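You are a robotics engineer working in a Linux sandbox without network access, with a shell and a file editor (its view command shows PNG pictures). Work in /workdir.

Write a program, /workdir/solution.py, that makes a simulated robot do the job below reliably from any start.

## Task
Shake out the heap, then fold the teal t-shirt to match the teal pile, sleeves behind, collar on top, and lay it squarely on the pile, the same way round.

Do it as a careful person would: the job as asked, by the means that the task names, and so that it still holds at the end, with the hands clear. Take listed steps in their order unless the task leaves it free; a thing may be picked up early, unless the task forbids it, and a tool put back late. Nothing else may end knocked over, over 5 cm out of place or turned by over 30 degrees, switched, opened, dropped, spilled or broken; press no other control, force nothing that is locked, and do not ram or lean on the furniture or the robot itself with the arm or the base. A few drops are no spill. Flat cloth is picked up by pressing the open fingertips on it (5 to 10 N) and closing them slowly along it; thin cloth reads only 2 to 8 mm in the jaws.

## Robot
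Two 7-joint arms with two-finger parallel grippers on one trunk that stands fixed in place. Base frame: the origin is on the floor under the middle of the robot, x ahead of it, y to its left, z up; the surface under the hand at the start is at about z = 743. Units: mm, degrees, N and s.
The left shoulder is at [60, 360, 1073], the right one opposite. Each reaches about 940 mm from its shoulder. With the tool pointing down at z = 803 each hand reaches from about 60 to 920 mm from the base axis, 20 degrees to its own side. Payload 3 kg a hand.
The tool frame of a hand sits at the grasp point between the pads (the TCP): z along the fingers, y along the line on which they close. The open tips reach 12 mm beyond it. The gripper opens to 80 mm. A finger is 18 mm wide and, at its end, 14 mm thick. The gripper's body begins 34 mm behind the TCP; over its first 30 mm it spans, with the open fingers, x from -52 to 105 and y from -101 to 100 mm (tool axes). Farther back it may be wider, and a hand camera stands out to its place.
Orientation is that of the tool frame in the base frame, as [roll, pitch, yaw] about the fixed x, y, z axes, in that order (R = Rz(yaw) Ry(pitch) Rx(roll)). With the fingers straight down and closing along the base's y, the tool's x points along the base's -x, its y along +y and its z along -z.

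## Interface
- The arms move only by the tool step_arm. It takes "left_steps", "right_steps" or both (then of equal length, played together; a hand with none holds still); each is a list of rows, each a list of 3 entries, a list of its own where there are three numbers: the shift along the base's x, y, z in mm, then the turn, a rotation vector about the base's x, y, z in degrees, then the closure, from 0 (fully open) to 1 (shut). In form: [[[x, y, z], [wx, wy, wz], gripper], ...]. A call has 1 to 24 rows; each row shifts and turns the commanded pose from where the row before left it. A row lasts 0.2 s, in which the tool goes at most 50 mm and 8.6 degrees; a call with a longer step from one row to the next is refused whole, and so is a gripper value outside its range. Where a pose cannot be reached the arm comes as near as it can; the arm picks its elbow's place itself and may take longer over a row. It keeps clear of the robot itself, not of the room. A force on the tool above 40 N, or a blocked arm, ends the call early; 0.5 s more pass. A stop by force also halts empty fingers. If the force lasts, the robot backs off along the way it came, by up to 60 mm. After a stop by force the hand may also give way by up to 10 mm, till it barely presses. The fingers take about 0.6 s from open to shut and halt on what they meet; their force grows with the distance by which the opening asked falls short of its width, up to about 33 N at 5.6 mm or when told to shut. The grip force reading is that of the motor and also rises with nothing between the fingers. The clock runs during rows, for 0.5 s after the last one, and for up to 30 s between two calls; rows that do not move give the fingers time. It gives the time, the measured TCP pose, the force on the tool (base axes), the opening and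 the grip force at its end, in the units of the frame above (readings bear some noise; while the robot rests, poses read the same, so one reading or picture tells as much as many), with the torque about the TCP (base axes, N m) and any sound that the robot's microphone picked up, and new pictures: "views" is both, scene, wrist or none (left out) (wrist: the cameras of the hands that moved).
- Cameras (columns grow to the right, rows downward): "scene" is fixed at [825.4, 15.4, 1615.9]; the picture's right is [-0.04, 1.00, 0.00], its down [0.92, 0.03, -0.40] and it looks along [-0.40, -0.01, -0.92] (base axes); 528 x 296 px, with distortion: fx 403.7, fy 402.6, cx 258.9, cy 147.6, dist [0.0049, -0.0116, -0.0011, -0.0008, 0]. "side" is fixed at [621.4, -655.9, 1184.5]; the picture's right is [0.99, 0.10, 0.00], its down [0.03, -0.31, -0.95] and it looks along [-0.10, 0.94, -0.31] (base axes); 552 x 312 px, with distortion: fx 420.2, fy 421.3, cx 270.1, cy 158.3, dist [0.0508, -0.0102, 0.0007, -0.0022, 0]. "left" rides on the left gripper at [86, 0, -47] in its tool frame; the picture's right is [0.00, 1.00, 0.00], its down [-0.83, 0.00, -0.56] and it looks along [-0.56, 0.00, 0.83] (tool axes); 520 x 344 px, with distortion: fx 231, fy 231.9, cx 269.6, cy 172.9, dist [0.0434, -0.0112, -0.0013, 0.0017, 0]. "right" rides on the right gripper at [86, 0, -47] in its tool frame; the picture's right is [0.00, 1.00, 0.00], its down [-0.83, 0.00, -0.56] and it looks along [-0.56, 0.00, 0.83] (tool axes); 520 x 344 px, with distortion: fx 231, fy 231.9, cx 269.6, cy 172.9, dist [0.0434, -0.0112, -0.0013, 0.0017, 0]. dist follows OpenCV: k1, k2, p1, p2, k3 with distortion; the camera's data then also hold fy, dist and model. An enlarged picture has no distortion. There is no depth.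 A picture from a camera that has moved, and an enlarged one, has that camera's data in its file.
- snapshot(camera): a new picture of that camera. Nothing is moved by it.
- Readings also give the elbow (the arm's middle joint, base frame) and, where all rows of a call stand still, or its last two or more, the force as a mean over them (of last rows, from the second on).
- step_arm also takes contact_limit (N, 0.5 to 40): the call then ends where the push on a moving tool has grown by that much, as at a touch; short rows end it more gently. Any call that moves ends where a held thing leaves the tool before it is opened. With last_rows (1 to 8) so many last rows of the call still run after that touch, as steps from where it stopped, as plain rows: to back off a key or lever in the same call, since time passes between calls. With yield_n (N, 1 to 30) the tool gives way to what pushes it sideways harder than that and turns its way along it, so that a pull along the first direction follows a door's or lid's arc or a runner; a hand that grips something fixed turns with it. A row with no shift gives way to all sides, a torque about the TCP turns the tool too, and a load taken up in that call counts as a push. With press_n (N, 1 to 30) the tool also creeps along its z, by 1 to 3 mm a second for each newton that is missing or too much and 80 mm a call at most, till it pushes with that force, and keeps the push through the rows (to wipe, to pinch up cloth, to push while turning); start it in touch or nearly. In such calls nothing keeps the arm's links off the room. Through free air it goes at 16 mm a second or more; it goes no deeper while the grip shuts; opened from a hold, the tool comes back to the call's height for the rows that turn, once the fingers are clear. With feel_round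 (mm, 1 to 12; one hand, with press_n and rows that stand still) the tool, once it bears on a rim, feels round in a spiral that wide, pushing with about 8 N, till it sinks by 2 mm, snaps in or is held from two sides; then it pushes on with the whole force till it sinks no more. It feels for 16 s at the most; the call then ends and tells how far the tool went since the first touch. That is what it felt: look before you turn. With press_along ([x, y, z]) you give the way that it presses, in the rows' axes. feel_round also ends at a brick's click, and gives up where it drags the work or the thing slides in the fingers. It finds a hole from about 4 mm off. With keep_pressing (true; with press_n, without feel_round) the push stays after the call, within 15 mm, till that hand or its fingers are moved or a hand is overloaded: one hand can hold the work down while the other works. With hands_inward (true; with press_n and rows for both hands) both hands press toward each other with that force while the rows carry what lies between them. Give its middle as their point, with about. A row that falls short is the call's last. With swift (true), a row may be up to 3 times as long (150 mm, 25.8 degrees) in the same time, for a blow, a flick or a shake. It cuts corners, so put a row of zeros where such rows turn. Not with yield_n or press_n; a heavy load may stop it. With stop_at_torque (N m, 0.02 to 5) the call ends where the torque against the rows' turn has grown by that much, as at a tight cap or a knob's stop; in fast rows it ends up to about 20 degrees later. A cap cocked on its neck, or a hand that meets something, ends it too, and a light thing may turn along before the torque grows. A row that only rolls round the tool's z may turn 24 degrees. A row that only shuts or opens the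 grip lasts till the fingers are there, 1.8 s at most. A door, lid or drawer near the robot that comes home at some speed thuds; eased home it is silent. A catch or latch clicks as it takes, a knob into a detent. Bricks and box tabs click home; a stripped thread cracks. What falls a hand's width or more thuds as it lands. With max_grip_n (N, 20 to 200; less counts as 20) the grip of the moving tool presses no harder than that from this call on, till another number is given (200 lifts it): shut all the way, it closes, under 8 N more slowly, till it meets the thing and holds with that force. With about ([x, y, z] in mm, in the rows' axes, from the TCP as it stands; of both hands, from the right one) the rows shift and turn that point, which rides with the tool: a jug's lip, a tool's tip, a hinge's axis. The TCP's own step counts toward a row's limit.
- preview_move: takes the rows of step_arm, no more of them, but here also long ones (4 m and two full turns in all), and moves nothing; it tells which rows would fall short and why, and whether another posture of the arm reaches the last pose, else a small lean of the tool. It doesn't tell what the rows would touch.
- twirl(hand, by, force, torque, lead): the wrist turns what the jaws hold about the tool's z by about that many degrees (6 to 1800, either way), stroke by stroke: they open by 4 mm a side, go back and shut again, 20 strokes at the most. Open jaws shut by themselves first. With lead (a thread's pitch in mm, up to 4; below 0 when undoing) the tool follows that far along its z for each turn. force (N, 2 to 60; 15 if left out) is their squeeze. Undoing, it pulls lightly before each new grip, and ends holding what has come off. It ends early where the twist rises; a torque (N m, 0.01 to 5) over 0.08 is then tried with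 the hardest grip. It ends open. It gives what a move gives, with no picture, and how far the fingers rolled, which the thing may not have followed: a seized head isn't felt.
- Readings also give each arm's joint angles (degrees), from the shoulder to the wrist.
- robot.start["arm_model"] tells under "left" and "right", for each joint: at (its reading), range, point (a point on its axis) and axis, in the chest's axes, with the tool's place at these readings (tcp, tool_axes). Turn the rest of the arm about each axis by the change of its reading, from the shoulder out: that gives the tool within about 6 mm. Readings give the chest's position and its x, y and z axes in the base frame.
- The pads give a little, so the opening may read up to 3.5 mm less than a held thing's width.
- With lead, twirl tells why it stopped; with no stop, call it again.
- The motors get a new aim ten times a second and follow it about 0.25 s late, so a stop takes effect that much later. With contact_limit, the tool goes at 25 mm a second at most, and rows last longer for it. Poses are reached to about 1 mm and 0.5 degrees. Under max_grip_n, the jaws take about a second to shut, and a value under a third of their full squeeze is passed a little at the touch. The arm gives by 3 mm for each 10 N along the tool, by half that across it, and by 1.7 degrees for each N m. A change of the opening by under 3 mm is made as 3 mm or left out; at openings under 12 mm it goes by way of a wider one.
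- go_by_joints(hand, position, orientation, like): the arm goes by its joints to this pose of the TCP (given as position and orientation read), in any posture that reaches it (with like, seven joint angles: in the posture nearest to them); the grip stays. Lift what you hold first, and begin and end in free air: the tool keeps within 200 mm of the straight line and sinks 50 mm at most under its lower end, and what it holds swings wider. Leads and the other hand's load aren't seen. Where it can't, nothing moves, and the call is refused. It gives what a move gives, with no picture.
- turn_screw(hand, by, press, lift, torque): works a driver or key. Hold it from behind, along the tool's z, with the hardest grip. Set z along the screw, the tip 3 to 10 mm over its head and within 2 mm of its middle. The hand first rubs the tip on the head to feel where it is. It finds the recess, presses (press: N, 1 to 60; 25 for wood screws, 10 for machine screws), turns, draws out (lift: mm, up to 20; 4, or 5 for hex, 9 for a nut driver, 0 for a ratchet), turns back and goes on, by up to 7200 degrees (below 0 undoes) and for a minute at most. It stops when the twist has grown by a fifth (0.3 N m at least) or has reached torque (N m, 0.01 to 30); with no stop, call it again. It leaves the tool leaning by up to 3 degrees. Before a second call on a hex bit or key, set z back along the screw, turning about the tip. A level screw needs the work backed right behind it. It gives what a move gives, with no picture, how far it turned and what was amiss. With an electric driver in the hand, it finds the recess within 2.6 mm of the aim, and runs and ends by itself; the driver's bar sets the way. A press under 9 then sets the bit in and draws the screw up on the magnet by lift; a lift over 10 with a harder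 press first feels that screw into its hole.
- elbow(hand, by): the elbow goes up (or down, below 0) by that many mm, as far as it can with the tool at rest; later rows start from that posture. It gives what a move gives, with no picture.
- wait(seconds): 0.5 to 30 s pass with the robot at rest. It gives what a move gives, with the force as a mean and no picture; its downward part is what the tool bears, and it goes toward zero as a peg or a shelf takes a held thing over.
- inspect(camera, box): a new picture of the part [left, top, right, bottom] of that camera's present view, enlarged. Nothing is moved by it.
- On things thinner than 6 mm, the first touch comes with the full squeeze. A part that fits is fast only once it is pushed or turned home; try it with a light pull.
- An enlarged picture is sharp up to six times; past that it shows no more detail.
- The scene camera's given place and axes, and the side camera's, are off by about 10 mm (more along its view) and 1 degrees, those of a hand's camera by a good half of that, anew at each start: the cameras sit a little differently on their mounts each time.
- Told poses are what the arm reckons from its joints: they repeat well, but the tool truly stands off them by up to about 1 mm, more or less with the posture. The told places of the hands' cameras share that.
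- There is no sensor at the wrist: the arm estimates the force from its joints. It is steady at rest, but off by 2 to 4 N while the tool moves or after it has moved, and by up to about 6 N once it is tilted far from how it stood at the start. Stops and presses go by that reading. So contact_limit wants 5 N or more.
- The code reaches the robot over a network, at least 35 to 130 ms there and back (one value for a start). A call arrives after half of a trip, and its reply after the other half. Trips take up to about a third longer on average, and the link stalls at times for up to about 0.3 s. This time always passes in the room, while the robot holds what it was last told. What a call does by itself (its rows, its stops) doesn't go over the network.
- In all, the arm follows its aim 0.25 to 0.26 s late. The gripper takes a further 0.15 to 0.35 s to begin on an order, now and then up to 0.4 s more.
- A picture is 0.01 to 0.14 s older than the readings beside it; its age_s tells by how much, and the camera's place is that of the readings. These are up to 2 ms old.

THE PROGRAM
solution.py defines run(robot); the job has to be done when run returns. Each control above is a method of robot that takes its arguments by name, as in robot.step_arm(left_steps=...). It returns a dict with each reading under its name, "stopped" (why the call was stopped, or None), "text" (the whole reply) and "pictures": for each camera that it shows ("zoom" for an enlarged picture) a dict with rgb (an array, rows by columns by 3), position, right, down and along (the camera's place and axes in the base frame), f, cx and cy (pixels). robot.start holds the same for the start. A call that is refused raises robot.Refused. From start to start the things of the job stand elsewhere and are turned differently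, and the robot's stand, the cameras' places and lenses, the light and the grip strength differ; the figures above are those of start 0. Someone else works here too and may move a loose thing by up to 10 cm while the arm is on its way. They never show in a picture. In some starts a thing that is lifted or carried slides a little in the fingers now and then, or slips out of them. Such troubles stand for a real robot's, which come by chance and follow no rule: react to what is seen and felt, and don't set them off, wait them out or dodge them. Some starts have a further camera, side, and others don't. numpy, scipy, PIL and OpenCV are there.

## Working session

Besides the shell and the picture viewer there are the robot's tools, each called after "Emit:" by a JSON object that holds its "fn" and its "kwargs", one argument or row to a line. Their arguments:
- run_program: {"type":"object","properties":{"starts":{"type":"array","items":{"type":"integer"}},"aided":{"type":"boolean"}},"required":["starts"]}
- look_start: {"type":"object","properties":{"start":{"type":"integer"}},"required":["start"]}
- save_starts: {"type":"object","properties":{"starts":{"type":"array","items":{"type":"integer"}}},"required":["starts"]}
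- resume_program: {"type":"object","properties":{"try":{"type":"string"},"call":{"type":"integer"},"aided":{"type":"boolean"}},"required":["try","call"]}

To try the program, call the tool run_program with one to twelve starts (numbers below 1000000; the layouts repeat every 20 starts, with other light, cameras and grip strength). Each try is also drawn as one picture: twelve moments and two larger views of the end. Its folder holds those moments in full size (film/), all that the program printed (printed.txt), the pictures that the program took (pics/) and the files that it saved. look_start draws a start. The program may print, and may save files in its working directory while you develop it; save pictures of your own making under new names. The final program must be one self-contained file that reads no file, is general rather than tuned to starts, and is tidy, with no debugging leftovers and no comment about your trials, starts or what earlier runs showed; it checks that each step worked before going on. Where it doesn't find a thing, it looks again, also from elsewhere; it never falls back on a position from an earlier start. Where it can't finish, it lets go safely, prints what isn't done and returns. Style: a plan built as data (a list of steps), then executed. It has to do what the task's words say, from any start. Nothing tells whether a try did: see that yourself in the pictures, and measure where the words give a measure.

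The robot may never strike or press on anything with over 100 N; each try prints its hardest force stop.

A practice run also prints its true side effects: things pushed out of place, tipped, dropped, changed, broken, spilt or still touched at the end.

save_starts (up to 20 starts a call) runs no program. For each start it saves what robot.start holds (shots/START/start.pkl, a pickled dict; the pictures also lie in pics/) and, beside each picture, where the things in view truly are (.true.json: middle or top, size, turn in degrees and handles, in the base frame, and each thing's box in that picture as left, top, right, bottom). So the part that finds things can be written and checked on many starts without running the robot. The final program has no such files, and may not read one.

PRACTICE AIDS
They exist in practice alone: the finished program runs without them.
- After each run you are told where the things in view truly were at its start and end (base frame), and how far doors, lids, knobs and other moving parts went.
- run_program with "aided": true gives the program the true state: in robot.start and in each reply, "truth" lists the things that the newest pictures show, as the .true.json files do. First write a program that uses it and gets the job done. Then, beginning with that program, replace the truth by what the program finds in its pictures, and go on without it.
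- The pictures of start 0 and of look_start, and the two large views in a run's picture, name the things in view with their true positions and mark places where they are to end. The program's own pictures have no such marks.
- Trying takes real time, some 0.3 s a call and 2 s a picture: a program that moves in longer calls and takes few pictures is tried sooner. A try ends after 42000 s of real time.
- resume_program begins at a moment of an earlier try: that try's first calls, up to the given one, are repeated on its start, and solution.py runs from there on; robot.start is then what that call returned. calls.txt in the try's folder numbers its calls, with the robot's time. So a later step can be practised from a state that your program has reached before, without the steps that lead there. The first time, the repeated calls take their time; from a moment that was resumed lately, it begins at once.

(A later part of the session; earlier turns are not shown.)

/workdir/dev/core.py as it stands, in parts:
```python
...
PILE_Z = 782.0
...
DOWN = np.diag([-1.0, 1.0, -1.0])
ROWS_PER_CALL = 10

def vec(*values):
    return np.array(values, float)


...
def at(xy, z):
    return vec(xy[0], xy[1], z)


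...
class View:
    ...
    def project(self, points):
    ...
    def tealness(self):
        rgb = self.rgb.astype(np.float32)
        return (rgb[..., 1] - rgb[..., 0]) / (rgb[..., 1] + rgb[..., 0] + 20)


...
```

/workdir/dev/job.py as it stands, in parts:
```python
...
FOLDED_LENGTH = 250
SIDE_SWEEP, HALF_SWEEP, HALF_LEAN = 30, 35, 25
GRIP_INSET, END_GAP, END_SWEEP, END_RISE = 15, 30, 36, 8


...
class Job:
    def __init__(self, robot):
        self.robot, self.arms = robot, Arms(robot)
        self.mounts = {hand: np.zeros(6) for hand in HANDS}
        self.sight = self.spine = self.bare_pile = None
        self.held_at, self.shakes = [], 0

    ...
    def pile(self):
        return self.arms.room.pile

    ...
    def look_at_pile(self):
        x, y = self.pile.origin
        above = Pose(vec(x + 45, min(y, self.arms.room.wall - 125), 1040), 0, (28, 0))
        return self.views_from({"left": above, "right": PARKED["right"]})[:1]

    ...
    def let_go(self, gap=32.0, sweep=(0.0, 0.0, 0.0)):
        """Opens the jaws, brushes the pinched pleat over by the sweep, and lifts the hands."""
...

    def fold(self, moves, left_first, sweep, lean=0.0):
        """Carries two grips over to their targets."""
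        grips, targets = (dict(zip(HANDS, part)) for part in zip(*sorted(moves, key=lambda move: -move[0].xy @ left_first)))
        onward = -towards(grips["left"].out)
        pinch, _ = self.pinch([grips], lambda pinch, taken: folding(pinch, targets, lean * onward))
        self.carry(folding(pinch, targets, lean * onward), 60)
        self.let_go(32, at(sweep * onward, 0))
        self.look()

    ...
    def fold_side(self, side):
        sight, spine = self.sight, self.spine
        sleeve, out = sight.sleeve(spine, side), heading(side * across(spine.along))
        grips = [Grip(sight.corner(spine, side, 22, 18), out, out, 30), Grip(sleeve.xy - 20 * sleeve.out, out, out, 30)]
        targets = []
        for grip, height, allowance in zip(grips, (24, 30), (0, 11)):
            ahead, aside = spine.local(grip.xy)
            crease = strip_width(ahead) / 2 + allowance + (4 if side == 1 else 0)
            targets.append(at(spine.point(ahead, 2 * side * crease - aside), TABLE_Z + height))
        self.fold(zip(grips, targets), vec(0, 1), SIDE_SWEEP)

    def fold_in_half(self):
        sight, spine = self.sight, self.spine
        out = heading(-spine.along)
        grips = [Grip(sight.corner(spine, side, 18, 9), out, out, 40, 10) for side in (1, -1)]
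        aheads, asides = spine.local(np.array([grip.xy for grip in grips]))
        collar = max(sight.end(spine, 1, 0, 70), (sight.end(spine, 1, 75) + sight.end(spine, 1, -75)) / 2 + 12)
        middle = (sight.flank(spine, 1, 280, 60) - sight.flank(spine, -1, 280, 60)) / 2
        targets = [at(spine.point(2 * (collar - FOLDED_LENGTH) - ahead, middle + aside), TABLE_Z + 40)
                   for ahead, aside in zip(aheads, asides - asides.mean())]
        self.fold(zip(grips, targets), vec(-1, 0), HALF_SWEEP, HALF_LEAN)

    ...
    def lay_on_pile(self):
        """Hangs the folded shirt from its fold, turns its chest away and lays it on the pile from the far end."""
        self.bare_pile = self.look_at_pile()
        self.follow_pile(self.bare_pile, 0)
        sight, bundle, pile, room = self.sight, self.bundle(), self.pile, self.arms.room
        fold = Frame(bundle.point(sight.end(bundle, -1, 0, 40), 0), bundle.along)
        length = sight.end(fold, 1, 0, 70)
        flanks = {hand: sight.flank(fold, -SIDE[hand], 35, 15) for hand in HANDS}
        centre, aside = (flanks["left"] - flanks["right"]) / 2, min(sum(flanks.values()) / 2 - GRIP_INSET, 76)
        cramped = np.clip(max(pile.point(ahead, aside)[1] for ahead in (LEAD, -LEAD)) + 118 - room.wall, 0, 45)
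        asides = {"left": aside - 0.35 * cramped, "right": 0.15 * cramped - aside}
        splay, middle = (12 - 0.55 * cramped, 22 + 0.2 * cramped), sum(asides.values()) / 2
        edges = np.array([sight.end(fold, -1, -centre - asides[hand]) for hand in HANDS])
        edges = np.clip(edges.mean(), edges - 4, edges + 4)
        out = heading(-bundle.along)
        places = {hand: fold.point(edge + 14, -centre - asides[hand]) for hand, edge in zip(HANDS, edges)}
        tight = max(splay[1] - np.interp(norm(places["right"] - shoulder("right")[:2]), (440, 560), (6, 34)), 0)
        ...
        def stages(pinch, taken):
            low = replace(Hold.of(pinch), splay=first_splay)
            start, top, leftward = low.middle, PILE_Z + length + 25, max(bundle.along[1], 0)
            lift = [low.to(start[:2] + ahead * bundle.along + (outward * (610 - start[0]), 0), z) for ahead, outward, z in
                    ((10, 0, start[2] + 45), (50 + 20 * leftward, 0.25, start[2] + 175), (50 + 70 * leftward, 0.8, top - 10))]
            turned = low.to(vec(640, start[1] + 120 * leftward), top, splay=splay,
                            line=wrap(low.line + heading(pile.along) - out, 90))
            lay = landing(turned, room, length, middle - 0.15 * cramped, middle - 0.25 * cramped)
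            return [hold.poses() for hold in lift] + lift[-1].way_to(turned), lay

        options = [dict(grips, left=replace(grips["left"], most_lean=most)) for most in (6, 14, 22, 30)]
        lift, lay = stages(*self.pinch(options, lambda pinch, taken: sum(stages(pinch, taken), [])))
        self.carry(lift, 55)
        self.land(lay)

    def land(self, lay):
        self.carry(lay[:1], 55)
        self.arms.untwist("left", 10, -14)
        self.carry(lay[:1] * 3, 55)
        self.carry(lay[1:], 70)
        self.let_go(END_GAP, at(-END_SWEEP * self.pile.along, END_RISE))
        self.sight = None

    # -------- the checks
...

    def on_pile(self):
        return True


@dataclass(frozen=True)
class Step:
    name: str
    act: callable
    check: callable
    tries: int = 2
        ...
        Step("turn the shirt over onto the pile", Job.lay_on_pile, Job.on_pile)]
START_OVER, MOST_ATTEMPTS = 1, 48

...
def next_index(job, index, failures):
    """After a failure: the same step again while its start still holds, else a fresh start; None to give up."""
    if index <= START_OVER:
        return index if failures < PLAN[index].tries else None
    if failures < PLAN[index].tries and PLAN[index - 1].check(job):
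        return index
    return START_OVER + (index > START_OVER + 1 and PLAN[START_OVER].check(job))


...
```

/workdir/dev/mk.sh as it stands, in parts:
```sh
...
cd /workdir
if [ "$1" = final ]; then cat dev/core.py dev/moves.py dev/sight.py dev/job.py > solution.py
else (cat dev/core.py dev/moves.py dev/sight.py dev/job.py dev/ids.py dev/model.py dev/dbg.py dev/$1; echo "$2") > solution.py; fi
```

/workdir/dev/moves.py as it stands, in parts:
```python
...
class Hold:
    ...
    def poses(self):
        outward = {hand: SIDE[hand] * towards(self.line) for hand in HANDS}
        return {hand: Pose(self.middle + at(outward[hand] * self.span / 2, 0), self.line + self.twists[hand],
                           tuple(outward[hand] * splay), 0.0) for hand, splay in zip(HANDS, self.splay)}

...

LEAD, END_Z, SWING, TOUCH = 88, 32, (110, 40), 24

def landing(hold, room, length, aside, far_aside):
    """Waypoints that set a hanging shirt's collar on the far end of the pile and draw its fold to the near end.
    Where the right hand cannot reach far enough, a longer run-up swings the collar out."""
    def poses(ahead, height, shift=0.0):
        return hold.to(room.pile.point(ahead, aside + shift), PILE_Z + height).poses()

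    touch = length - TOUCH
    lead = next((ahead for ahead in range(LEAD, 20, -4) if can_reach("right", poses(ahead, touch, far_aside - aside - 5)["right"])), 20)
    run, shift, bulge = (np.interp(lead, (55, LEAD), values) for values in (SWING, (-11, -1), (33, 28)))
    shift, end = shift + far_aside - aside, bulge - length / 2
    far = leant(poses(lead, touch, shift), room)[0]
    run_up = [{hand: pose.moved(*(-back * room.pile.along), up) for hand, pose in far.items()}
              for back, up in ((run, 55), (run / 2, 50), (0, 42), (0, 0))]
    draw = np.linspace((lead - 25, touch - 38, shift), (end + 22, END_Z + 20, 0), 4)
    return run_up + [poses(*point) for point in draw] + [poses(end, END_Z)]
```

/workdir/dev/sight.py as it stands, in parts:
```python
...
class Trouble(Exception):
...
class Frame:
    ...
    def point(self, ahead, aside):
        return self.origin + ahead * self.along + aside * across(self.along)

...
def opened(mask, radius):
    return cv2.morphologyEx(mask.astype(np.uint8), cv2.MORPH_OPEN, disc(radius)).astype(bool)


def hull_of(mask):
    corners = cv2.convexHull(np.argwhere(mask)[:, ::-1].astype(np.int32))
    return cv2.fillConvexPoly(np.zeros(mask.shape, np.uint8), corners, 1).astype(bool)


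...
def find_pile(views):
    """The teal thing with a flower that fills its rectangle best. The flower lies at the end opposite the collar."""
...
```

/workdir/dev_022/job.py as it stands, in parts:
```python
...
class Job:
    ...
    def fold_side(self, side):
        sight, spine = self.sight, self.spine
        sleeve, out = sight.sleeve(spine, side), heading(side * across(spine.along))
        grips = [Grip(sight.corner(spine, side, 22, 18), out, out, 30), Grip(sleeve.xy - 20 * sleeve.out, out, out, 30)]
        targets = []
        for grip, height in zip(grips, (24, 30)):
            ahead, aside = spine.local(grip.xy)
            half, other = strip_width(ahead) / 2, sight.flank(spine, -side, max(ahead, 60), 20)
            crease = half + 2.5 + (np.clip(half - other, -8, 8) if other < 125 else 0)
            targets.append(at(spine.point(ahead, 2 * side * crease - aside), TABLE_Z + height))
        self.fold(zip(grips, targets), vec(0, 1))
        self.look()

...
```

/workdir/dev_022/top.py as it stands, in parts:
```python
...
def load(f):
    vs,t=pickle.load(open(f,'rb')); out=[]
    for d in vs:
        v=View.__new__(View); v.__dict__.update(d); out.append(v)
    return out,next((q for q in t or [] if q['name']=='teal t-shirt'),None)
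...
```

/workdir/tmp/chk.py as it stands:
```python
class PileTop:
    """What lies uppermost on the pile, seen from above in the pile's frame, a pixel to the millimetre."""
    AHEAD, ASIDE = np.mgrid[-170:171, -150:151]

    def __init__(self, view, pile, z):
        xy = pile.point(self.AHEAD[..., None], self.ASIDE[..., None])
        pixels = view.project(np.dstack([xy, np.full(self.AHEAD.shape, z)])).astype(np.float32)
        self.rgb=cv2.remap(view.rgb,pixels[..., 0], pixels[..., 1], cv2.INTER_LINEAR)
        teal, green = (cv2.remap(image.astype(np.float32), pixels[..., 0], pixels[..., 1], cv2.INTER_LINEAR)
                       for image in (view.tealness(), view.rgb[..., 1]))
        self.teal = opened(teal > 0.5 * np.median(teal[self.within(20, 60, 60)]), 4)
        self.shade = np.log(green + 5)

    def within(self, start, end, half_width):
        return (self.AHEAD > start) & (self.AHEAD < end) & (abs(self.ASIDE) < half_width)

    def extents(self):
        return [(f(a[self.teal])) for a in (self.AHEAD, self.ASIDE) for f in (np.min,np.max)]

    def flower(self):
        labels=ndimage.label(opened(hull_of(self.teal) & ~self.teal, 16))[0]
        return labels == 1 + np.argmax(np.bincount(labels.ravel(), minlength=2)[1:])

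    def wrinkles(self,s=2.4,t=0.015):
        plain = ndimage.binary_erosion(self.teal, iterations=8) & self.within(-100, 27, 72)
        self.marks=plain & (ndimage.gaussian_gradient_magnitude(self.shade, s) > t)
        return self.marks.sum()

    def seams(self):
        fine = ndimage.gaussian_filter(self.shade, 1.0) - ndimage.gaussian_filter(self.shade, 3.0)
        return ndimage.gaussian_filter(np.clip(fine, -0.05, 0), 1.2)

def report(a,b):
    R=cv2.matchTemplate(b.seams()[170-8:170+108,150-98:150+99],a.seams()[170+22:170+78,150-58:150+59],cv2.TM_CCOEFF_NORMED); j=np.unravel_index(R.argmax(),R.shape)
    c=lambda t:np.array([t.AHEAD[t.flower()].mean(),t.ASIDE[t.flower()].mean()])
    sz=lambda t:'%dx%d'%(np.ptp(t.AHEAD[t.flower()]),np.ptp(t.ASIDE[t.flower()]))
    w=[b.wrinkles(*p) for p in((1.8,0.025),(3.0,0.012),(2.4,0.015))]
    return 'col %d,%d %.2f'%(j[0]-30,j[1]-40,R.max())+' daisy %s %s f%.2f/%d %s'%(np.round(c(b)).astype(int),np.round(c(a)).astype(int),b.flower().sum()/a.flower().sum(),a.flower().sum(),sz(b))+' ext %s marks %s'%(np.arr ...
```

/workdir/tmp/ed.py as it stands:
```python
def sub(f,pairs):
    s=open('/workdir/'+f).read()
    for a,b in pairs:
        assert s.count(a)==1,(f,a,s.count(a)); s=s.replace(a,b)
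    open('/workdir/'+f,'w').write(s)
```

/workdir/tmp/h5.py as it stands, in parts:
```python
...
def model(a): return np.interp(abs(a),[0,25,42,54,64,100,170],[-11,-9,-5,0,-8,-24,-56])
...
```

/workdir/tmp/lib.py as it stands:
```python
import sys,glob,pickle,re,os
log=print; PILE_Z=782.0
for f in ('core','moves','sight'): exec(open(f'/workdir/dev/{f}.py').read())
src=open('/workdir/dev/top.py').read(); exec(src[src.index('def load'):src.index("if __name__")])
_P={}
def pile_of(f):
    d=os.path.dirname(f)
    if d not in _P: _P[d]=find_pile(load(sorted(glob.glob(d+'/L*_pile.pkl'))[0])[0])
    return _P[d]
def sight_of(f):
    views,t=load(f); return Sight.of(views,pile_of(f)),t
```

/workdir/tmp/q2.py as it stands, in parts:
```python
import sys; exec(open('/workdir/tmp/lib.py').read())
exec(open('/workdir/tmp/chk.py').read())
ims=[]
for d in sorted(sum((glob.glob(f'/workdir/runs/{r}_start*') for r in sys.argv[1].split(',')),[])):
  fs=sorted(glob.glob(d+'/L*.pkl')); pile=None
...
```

View /workdir/v/t.png

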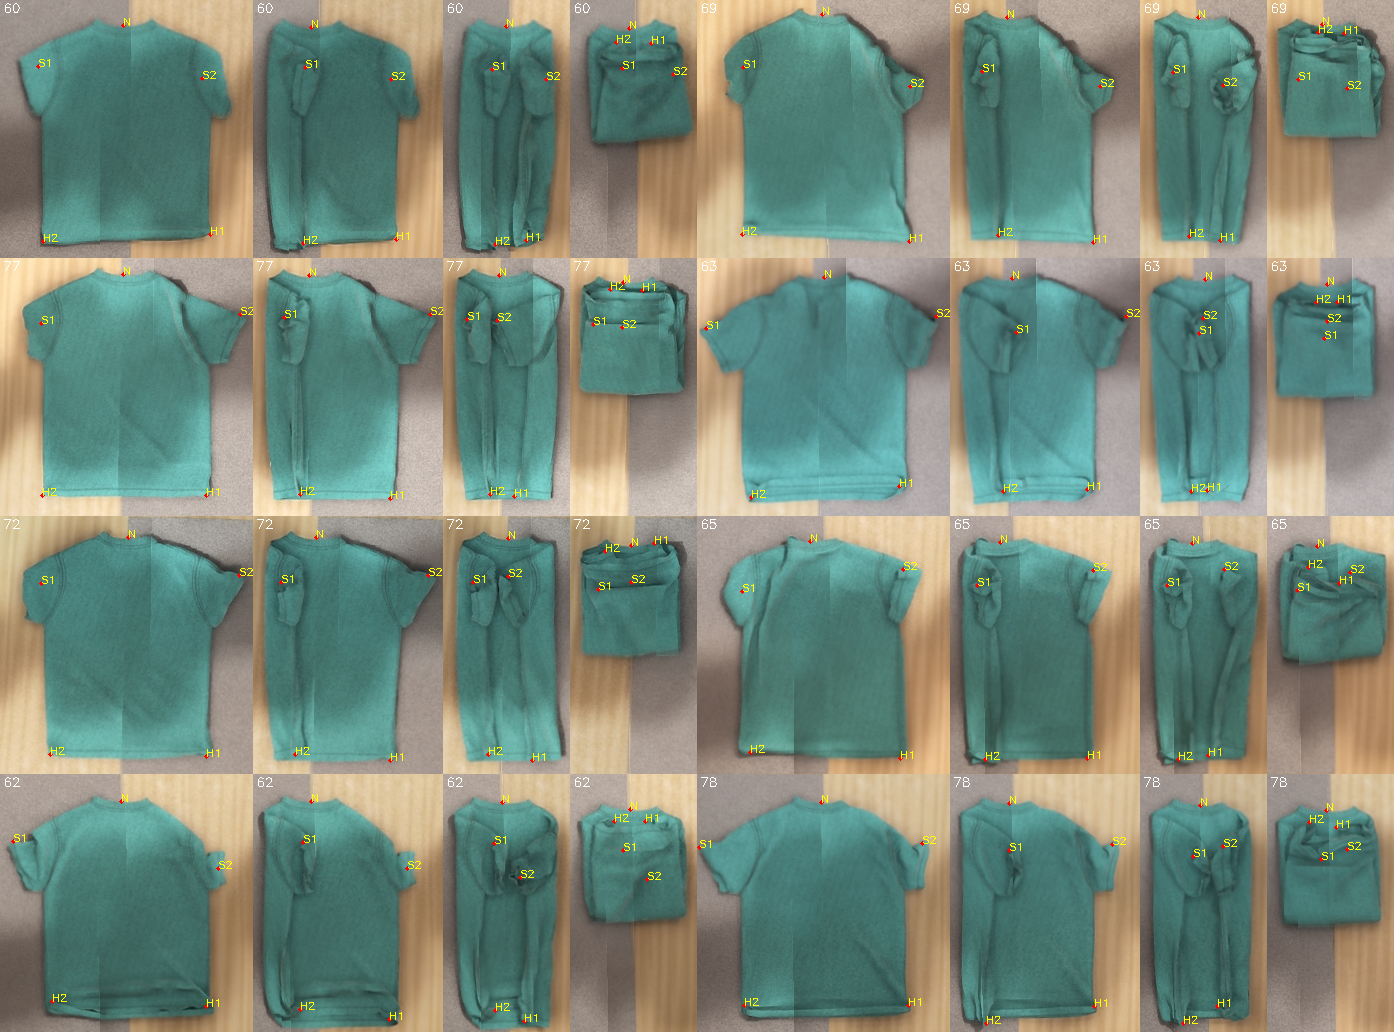

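```bash
cd /workdir; cp -r dev dev_029; python3 - <<'E'
import sys; sys.path.insert(0,'tmp')
from ed import sub
open('dev/sight.py','a').write('''

class PileTop:
    """What lies uppermost on the pile, seen from above in the pile's frame, a pixel to the millimetre."""
    AHEAD, ASIDE = np.mgrid[-170:171, -150:151]

    def __init__(self, view, pile, z):
        xy = pile.point(self.AHEAD[..., None], self.ASIDE[..., None])
        pixels = view.project(np.dstack([xy, np.full(self.AHEAD.shape, z)])).astype(np.float32)
        teal, green = (cv2.remap(image.astype(np.float32), pixels[..., 0], pixels[..., 1], cv2.INTER_LINEAR)
                       for image in (view.tealness(), view.rgb[..., 1]))
        self.shade = np.log(green + 5)
        self.teal = largest(opened(teal > 0.5 * np.median(teal[self.window(20, 60, 60)]), 4))
        self.flower = largest(opened(hull_of(self.teal) & ~self.teal, 16))

    @staticmethod
    def window(start, end, half_width):
        return np.s_[170 + start:170 + end, 150 - half_width:151 + half_width]

    def places(self, mask):
        return np.c_[self.AHEAD[mask], self.ASIDE[mask]]

    def wrinkled_area(self):
        plain = ndimage.binary_erosion(self.teal, iterations=8)
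        return (plain & (ndimage.gaussian_gradient_magnitude(self.shade, 2.4) > 0.015))[self.window(-100, 27, 72)].sum()

    def seams(self):
        fine = ndimage.gaussian_filter(self.shade, 1.0) - ndimage.gaussian_filter(self.shade, 3.0)
        return ndimage.gaussian_filter(np.clip(fine, -0.05, 0), 1.2)

    def faults(self, model, pile):
        """How this top differs from the model's, each measure as a share of what passes for neat."""
        match = cv2.matchTemplate(self.seams()[self.window(-8, 108, 98)], model.seams()[self.window(22, 78, 58)],
                                  cv2.TM_CCOEFF_NORMED)
        collar = np.subtract(np.unravel_index(match.argmax(), match.shape), (30, 40))
        flower, cloth = self.places(self.flower), self.places(self.teal)
        shift = flower.mean(0) - model.places(model.flower).mean(0) - (6, 0)
        return {"sticks out": max((abs(cloth).max(0) - (pile.length / 2, pile.width / 2)) / (25, 19)),
                "too wide": (np.ptp(cloth[:, 1]) - pile.width) / 27,
                "off the middle": max(abs(shift) / (19, 14)),
                "collar out of place": max(max(abs(collar - (4, 0)) / 21), 0.26 / max(match.max(), 0.01)),
                "creased": max((1.06 - self.flower.sum() / model.flower.sum()) / 0.11,
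                               abs(np.ptp(flower[:, 0]) / np.ptp(flower[:, 1]) - 1) / 0.11),
                "wrinkled": math.sqrt(self.wrinkled_area() / 650)}
''')
sub('dev/sight.py',[("def hull_of(mask):","""def largest(mask):
    labels, count = ndimage.label(mask)
    if not count:
        raise Trouble("the shirt's front does not show")
    return labels == 1 + np.argmax(np.bincount(labels.ravel())[1:])


def hull_of(mask):""")])
sub('dev/job.py',[("""    def on_pile(self):
        return True
""","""    def on_pile(self):
        \"\"\"Compares the top of the pile with the top it had; a repeated laying is judged a little less strictly.\"\"\"
        top = PileTop(self.look_at_pile()[0], self.pile, PILE_Z + 18)
        faults = top.faults(PileTop(self.bare_pile[0], self.pile, PILE_Z - 2), self.pile)
        found = [name for name, share in faults.items() if share > 0.9 + 0.1 * self.landings]
        if found:
            print("The shirt on the pile: " + ", ".join(found))
        return not found
"""),
("self.held_at, self.shakes = [], 0","self.held_at, self.shakes, self.landings = [], 0, 0"),
("""SIDE_SWEEP, HALF_SWEEP, HALF_LEAN = 30, 35, 25
GRIP_INSET, END_GAP, END_SWEEP, END_RISE = 15, 30, 36, 8
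""",""),
("vec(0, 1), SIDE_SWEEP)","vec(0, 1))"),("vec(-1, 0), HALF_SWEEP, HALF_LEAN)","vec(-1, 0), 25)"),
("def fold(self, moves, left_first, sweep, lean=0.0):","def fold(self, moves, left_first, lean=0.0):"),("at(sweep * onward, 0)","at(30 * onward, 0)"),
("/ 2 - GRIP_INSET, 76)","/ 2 - 15, 76)"),("(24, 30), (0, 11))","(24, 30), (0, 7))"),
("""        self.land(lay)

    def land(self, lay):
""",""),
("""        self.let_go(END_GAP, at(-END_SWEEP * self.pile.along, END_RISE))
        self.sight = None
""","""        self.let_go(30, at(-36 * pile.along, 8))
        self.sight, self.landings = None, self.landings + 1
"""),
("middle - 0.15 * cramped, middle - 0.25 * cramped)","middle - 2 - 0.15 * cramped, middle - 5 - 0.25 * cramped)"),
("START_OVER, MOST_ATTEMPTS = 1, 48","START_OVER, MOST_ATTEMPTS, MOST_LANDINGS = 1, 64, 4"),
("""    if index <= START_OVER:
        return index if""","""    if job.landings >= MOST_LANDINGS:
        return None
    if index <= START_OVER:
        return index if"""),
])
sub('dev/moves.py',[("LEAD, END_Z, SWING, TOUCH = 88, 32, (110, 40), 24","LEAD = 91"),("touch = length - TOUCH","touch = length - 24"),("(SWING, (-11, -1), (33, 28))","((110, 40), (-11, -1), (33, 31))"),("END_Z + 20","52"),("poses(end, END_Z)","poses(end, 32)")])
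sub('dev/core.py',[("ROWS_PER_CALL = 10","ROWS_PER_CALL = 13")])
E
cat > tmp/q3.py <<'E'
import sys; exec(open('/workdir/tmp/lib.py').read())
for d in sorted(sum((glob.glob(f'/workdir/runs/{r}_start*') for r in sys.argv[1].split(',')),[])):
  fs=sorted(glob.glob(d+'/L*.pkl')); pile=None
  for i,f in enumerate(fs):
    if 'pile' in f: pv=load(f)[0][0]; pile=find_pile([pv]) or pile
    if not f.endswith('end.pkl') or pile is None: continue
    vs,t=load(f)
    if vs[0].place[1]<200: continue
    F=PileTop(vs[0],pile,PILE_Z+18).faults(PileTop(pv,pile,PILE_Z-2),pile)
    print(f[14:-8].replace('start',''),'%dx%d'%(pile.length,pile.width),' '.join('%s %.2f'%(k[:5],v) for k,v in F.items()),'PASS' if max(F.values())<=1 else '')
E
python3 tmp/q3.py 023,024,029
```

```text
023_20/L09 219x183 stick 1.06 too w -0.16 off t 0.75 colla 1.24 creas 1.00 wrink 0.85 
023_23/L09 214x181 stick 0.55 too w 0.15 off t 0.47 colla 1.24 creas 1.90 wrink 2.21 
023_24/L09 218x182 stick 0.68 too w -0.07 off t 1.63 colla 1.90 creas 0.72 wrink 1.16 
023_26/L09 221x185 stick 0.46 too w -0.28 off t 0.08 colla 1.52 creas 0.70 wrink 1.88 
023_29/L09 221x187 stick 1.50 too w 0.37 off t 0.45 colla 0.65 creas 0.95 wrink 0.97 
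023_35/L10 222x185 stick 1.48 too w -0.33 off t 1.95 colla 1.52 creas 1.03 wrink 3.08 
023_36/L09 219x184 stick 0.24 too w -0.28 off t 0.73 colla 1.00 creas 1.54 wrink 1.69 
023_39/L09 223x185 stick 0.50 too w 0.14 off t 0.97 colla 0.71 creas 1.28 wrink 2.38 
024_41/L12 219x185 stick 0.39 too w -0.05 off t 0.66 colla 0.62 creas 0.71 wrink 0.59 PASS
024_44/L12 220x184 stick 0.42 too w 0.26 off t 0.60 colla 0.69 creas 0.24 wrink 1.06 
024_49/L12 221x185 stick 1.14 too w -0.26 off t 1.52 colla 1.29 creas 0.95 wrink 1.91 
029_60/L10 218x182 stick 0.14 too w 0.12 off t 0.58 colla 0.50 creas 1.14 wrink 1.00 
029_62/L10 224x187 stick 0.86 too w 1.21 off t 0.38 colla 0.71 creas 0.49 wrink 0.87 
029_63/L13 221x186 stick 0.56 too w 0.63 off t 0.50 colla 0.78 creas 0.32 wrink 0.20 PASS
029_65/L11 218x181 stick 0.69 too w 0.71 off t 0.76 colla 0.53 creas 0.74 wrink 1.14 
029_69/L11 219x183 stick 0.96 too w 0.46 off t 0.02 colla 0.46 creas 0.16 wrink 0.71 PASS
029_72/L14 222x187 stick 0.46 too w 0.29 off t 0.41 colla 0.54 creas 0.33 wrink 0.29 PASS
029_73/L12 220x186 stick 0.79 too w 0.11 off t 0.19 colla 0.42 creas 0.78 wrink 0.86 PASS
029_77/L12 219x183 stick 0.58 too w 0.34 off t 0.27 colla 0.48 creas 0.16 wrink 0.22 PASS
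029_78/L10 220x185 stick 1.06 too w 0.98 off t 0.13 colla 0.51 creas 0.25 wrink 0.63 
```

```bash
cd /workdir; ls; wc -l dev/*.py solution.py; cat dev/mk.sh; cat dev/d2.py
```

```text
dev
dev_022
dev_029
log.txt
pics
runs
sheet0.py
shots
solution.py
start0
tmp
v
   110 dev/b1.py
   116 dev/b2.py
   131 dev/b3.py
    46 dev/base.py
   119 dev/c1.py
    79 dev/cal0.py
   429 dev/core.py
   354 dev/core_old.py
   116 dev/d1.py
    76 dev/d2.py
    33 dev/dbg.py
    15 dev/e1.py
    41 dev/e2.py
    28 dev/e3.py
     1 dev/ids.py
   412 dev/job.py
    30 dev/mock.py
     1 dev/model.py
   124 dev/moves.py
    15 dev/r1.py
   287 dev/sight.py
   496 dev/sol_b1.py
    33 dev/t1.py
    21 dev/t2.py
    34 dev/top.py
  1292 solution.py
  4439 total
#!/bin/bash
# usage: mk.sh main.py [extra line]   |   mk.sh final
cd /workdir
if [ "$1" = final ]; then cat dev/core.py dev/moves.py dev/sight.py dev/job.py > solution.py
else (cat dev/core.py dev/moves.py dev/sight.py dev/job.py dev/ids.py dev/model.py dev/dbg.py dev/$1; echo "$2") > solution.py; fi
VARS=[(0,0,0),(30,40,0),(30,30,25),(0,0,25)]
NLOOK=[0]; STEP=['']; CYCLE=[0]; LIMIT=4200; DRY=False
import sys
def keep(name,views,extra=None):
    NLOOK[0]+=1
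    t=LAST[0].get('truth')
    pickle.dump(([vars(v) for v in views],t),open('L%02d_%s.pkl'%(NLOOK[0],name),'wb'))
    log('LOOK',NLOOK[0],name,next((q for q in t or [] if q['name']=='teal t-shirt'),None))
    return views
_look=Job.look
def look(job):
    _look(job)
    if job.sight: keep(STEP[0].replace('end','back'),job.sight.views)
    else: log('NO SIGHT')
Job.look=look
def more(job,views):
    if DRY: return views
    v=views[0]; px=v.project(np.array([at(job.pile.point(a,b),790) for a in(150,-150) for b in(135,-135)]))
    box=np.clip(np.r_[px.min(0),px.max(0)],0,[519,343,519,343]).round().astype(int).tolist()
    z=job.robot.inspect(camera='left',box=box)['pictures']['zoom']; z=View(z,'left',job.mounts['left'])
    x,y=job.pile.origin
    return views+[z]+job.views_from(*[{'left':Pose(vec(x+45+dx,min(y+dy,job.arms.room.wall-125),1040),0,(28,0))} for dx,dy in((30,-90),(-70,90))])
_lap=Job.look_at_pile
Job.look_at_pile=lambda job:keep('pile',more(job,_lap(job)) if STEP[0]=='end' else _lap(job))[:1]
_choose=choose_pinch
def choose_pinch(options,route,room):
    r=_choose(options,route,room); log('trouble',round(r[0],1),[(g.xy.round().tolist(),round(g.closing)) for g in (r[2] or options[0]).values()],[(round(p.yaw),np.round(p.lean).tolist()) for p in (r[1] or {}).values()]); return r
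_attempt=attempt
def attempt(job,step):
    global SIDE_SWEEP,HALF_SWEEP,HALF_LEAN
    i=PLAN.index(step); STEP[0]=['survey','op','flat','side1','side2','half','end'][i]
    if time.time()-T0>LIMIT+(1200 if i>2 else 0): raise Late()
    SIDE_SWEEP,HALF_SWEEP,HALF_LEAN=VARS[ME[0]%len(VARS)]
    if i==6: log('VAR',SIDE_SWEEP,HALF_SWEEP,HALF_LEAN)
    ok=_attempt(job,step); log('STEP',STEP[0],ok,'%.0f'%(time.time()-T0))
    if i==0 and job.sight: keep('survey',job.sight.views); log('ROOM',job.arms.room)
    return ok
_set=Job.set_down
def set_down(job):
    log('TROUBLE',sys.exc_info()[1]); _set(job)
Job.set_down=set_down
_fetch=Job.fetch
def fetch(job):
    log('FETCH'); _fetch(job)
Job.fetch=fetch
_carry=Job.carry
def carry(job,way,step):
    _carry(job,way,step)
    if STEP[0]=='end':
        if len(way)>8: log('      FAR',[np.round(p.lean).tolist() for p in way[3].values()],np.round(job.pile.local(way[3]['right'].p[:2])).tolist())
        log('      POSE',[(round(p.yaw),np.round(p.lean).tolist(),np.round(job.pile.local(p.p[:2])).tolist()) for p in job.arms.pose.values()])
        if not DRY and 'side' in job.robot.start['pictures']: job.robot.snapshot(camera='side')
Job.carry=carry
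def end_check(job):
    vs=more(job,_lap(job)); t=LAST[0].get('truth'); x,y=job.pile.origin
    if not DRY:
        job.arms.go({'left':PARKED['left'].moved(-100,0,0)},step=100,swift=True)
        vs+=job.views_from({'right':Pose(vec(x,y-190,880),90,(0,-28))}); job.arms.go(PARKED,step=100,swift=True)
    LAST[0]=dict(LAST[0],truth=t); keep('end',vs)
    return True
PLAN[-1]=replace(PLAN[-1],check=end_check)
ME=[0]
class FakeSight(Sight):
    def __init__(s,frame,poly,hem=True,up=False):
        m=np.zeros(GRID.shape[:2],np.uint8); pts=[frame.point(a,b) for a,b in poly]
        cv2.fillPoly(m,[cell_of(np.array(pts))[:,::-1].round().astype(np.int32)],1)
        s.mask=s.shape=m>0; s.cells=GRID[s.mask]; s.frame=frame; s.up=up; s.tips=tips_of(s.mask); s.views=[]
    def hem(s): return s.frame
    def face_up(s,h): return s.up
_run=run
def run(robot):
    me=layout(robot); ME[0]=(ORDER+[me]).index(me); log(me)
    try: _run(Spy(robot,LIMIT+1500))
    except Late: log('late')
    except Exception: log(traceback.format_exc()); print('error')
ORDER=[18,14,19,15,0,2,9,13,17,12,5,3]
```

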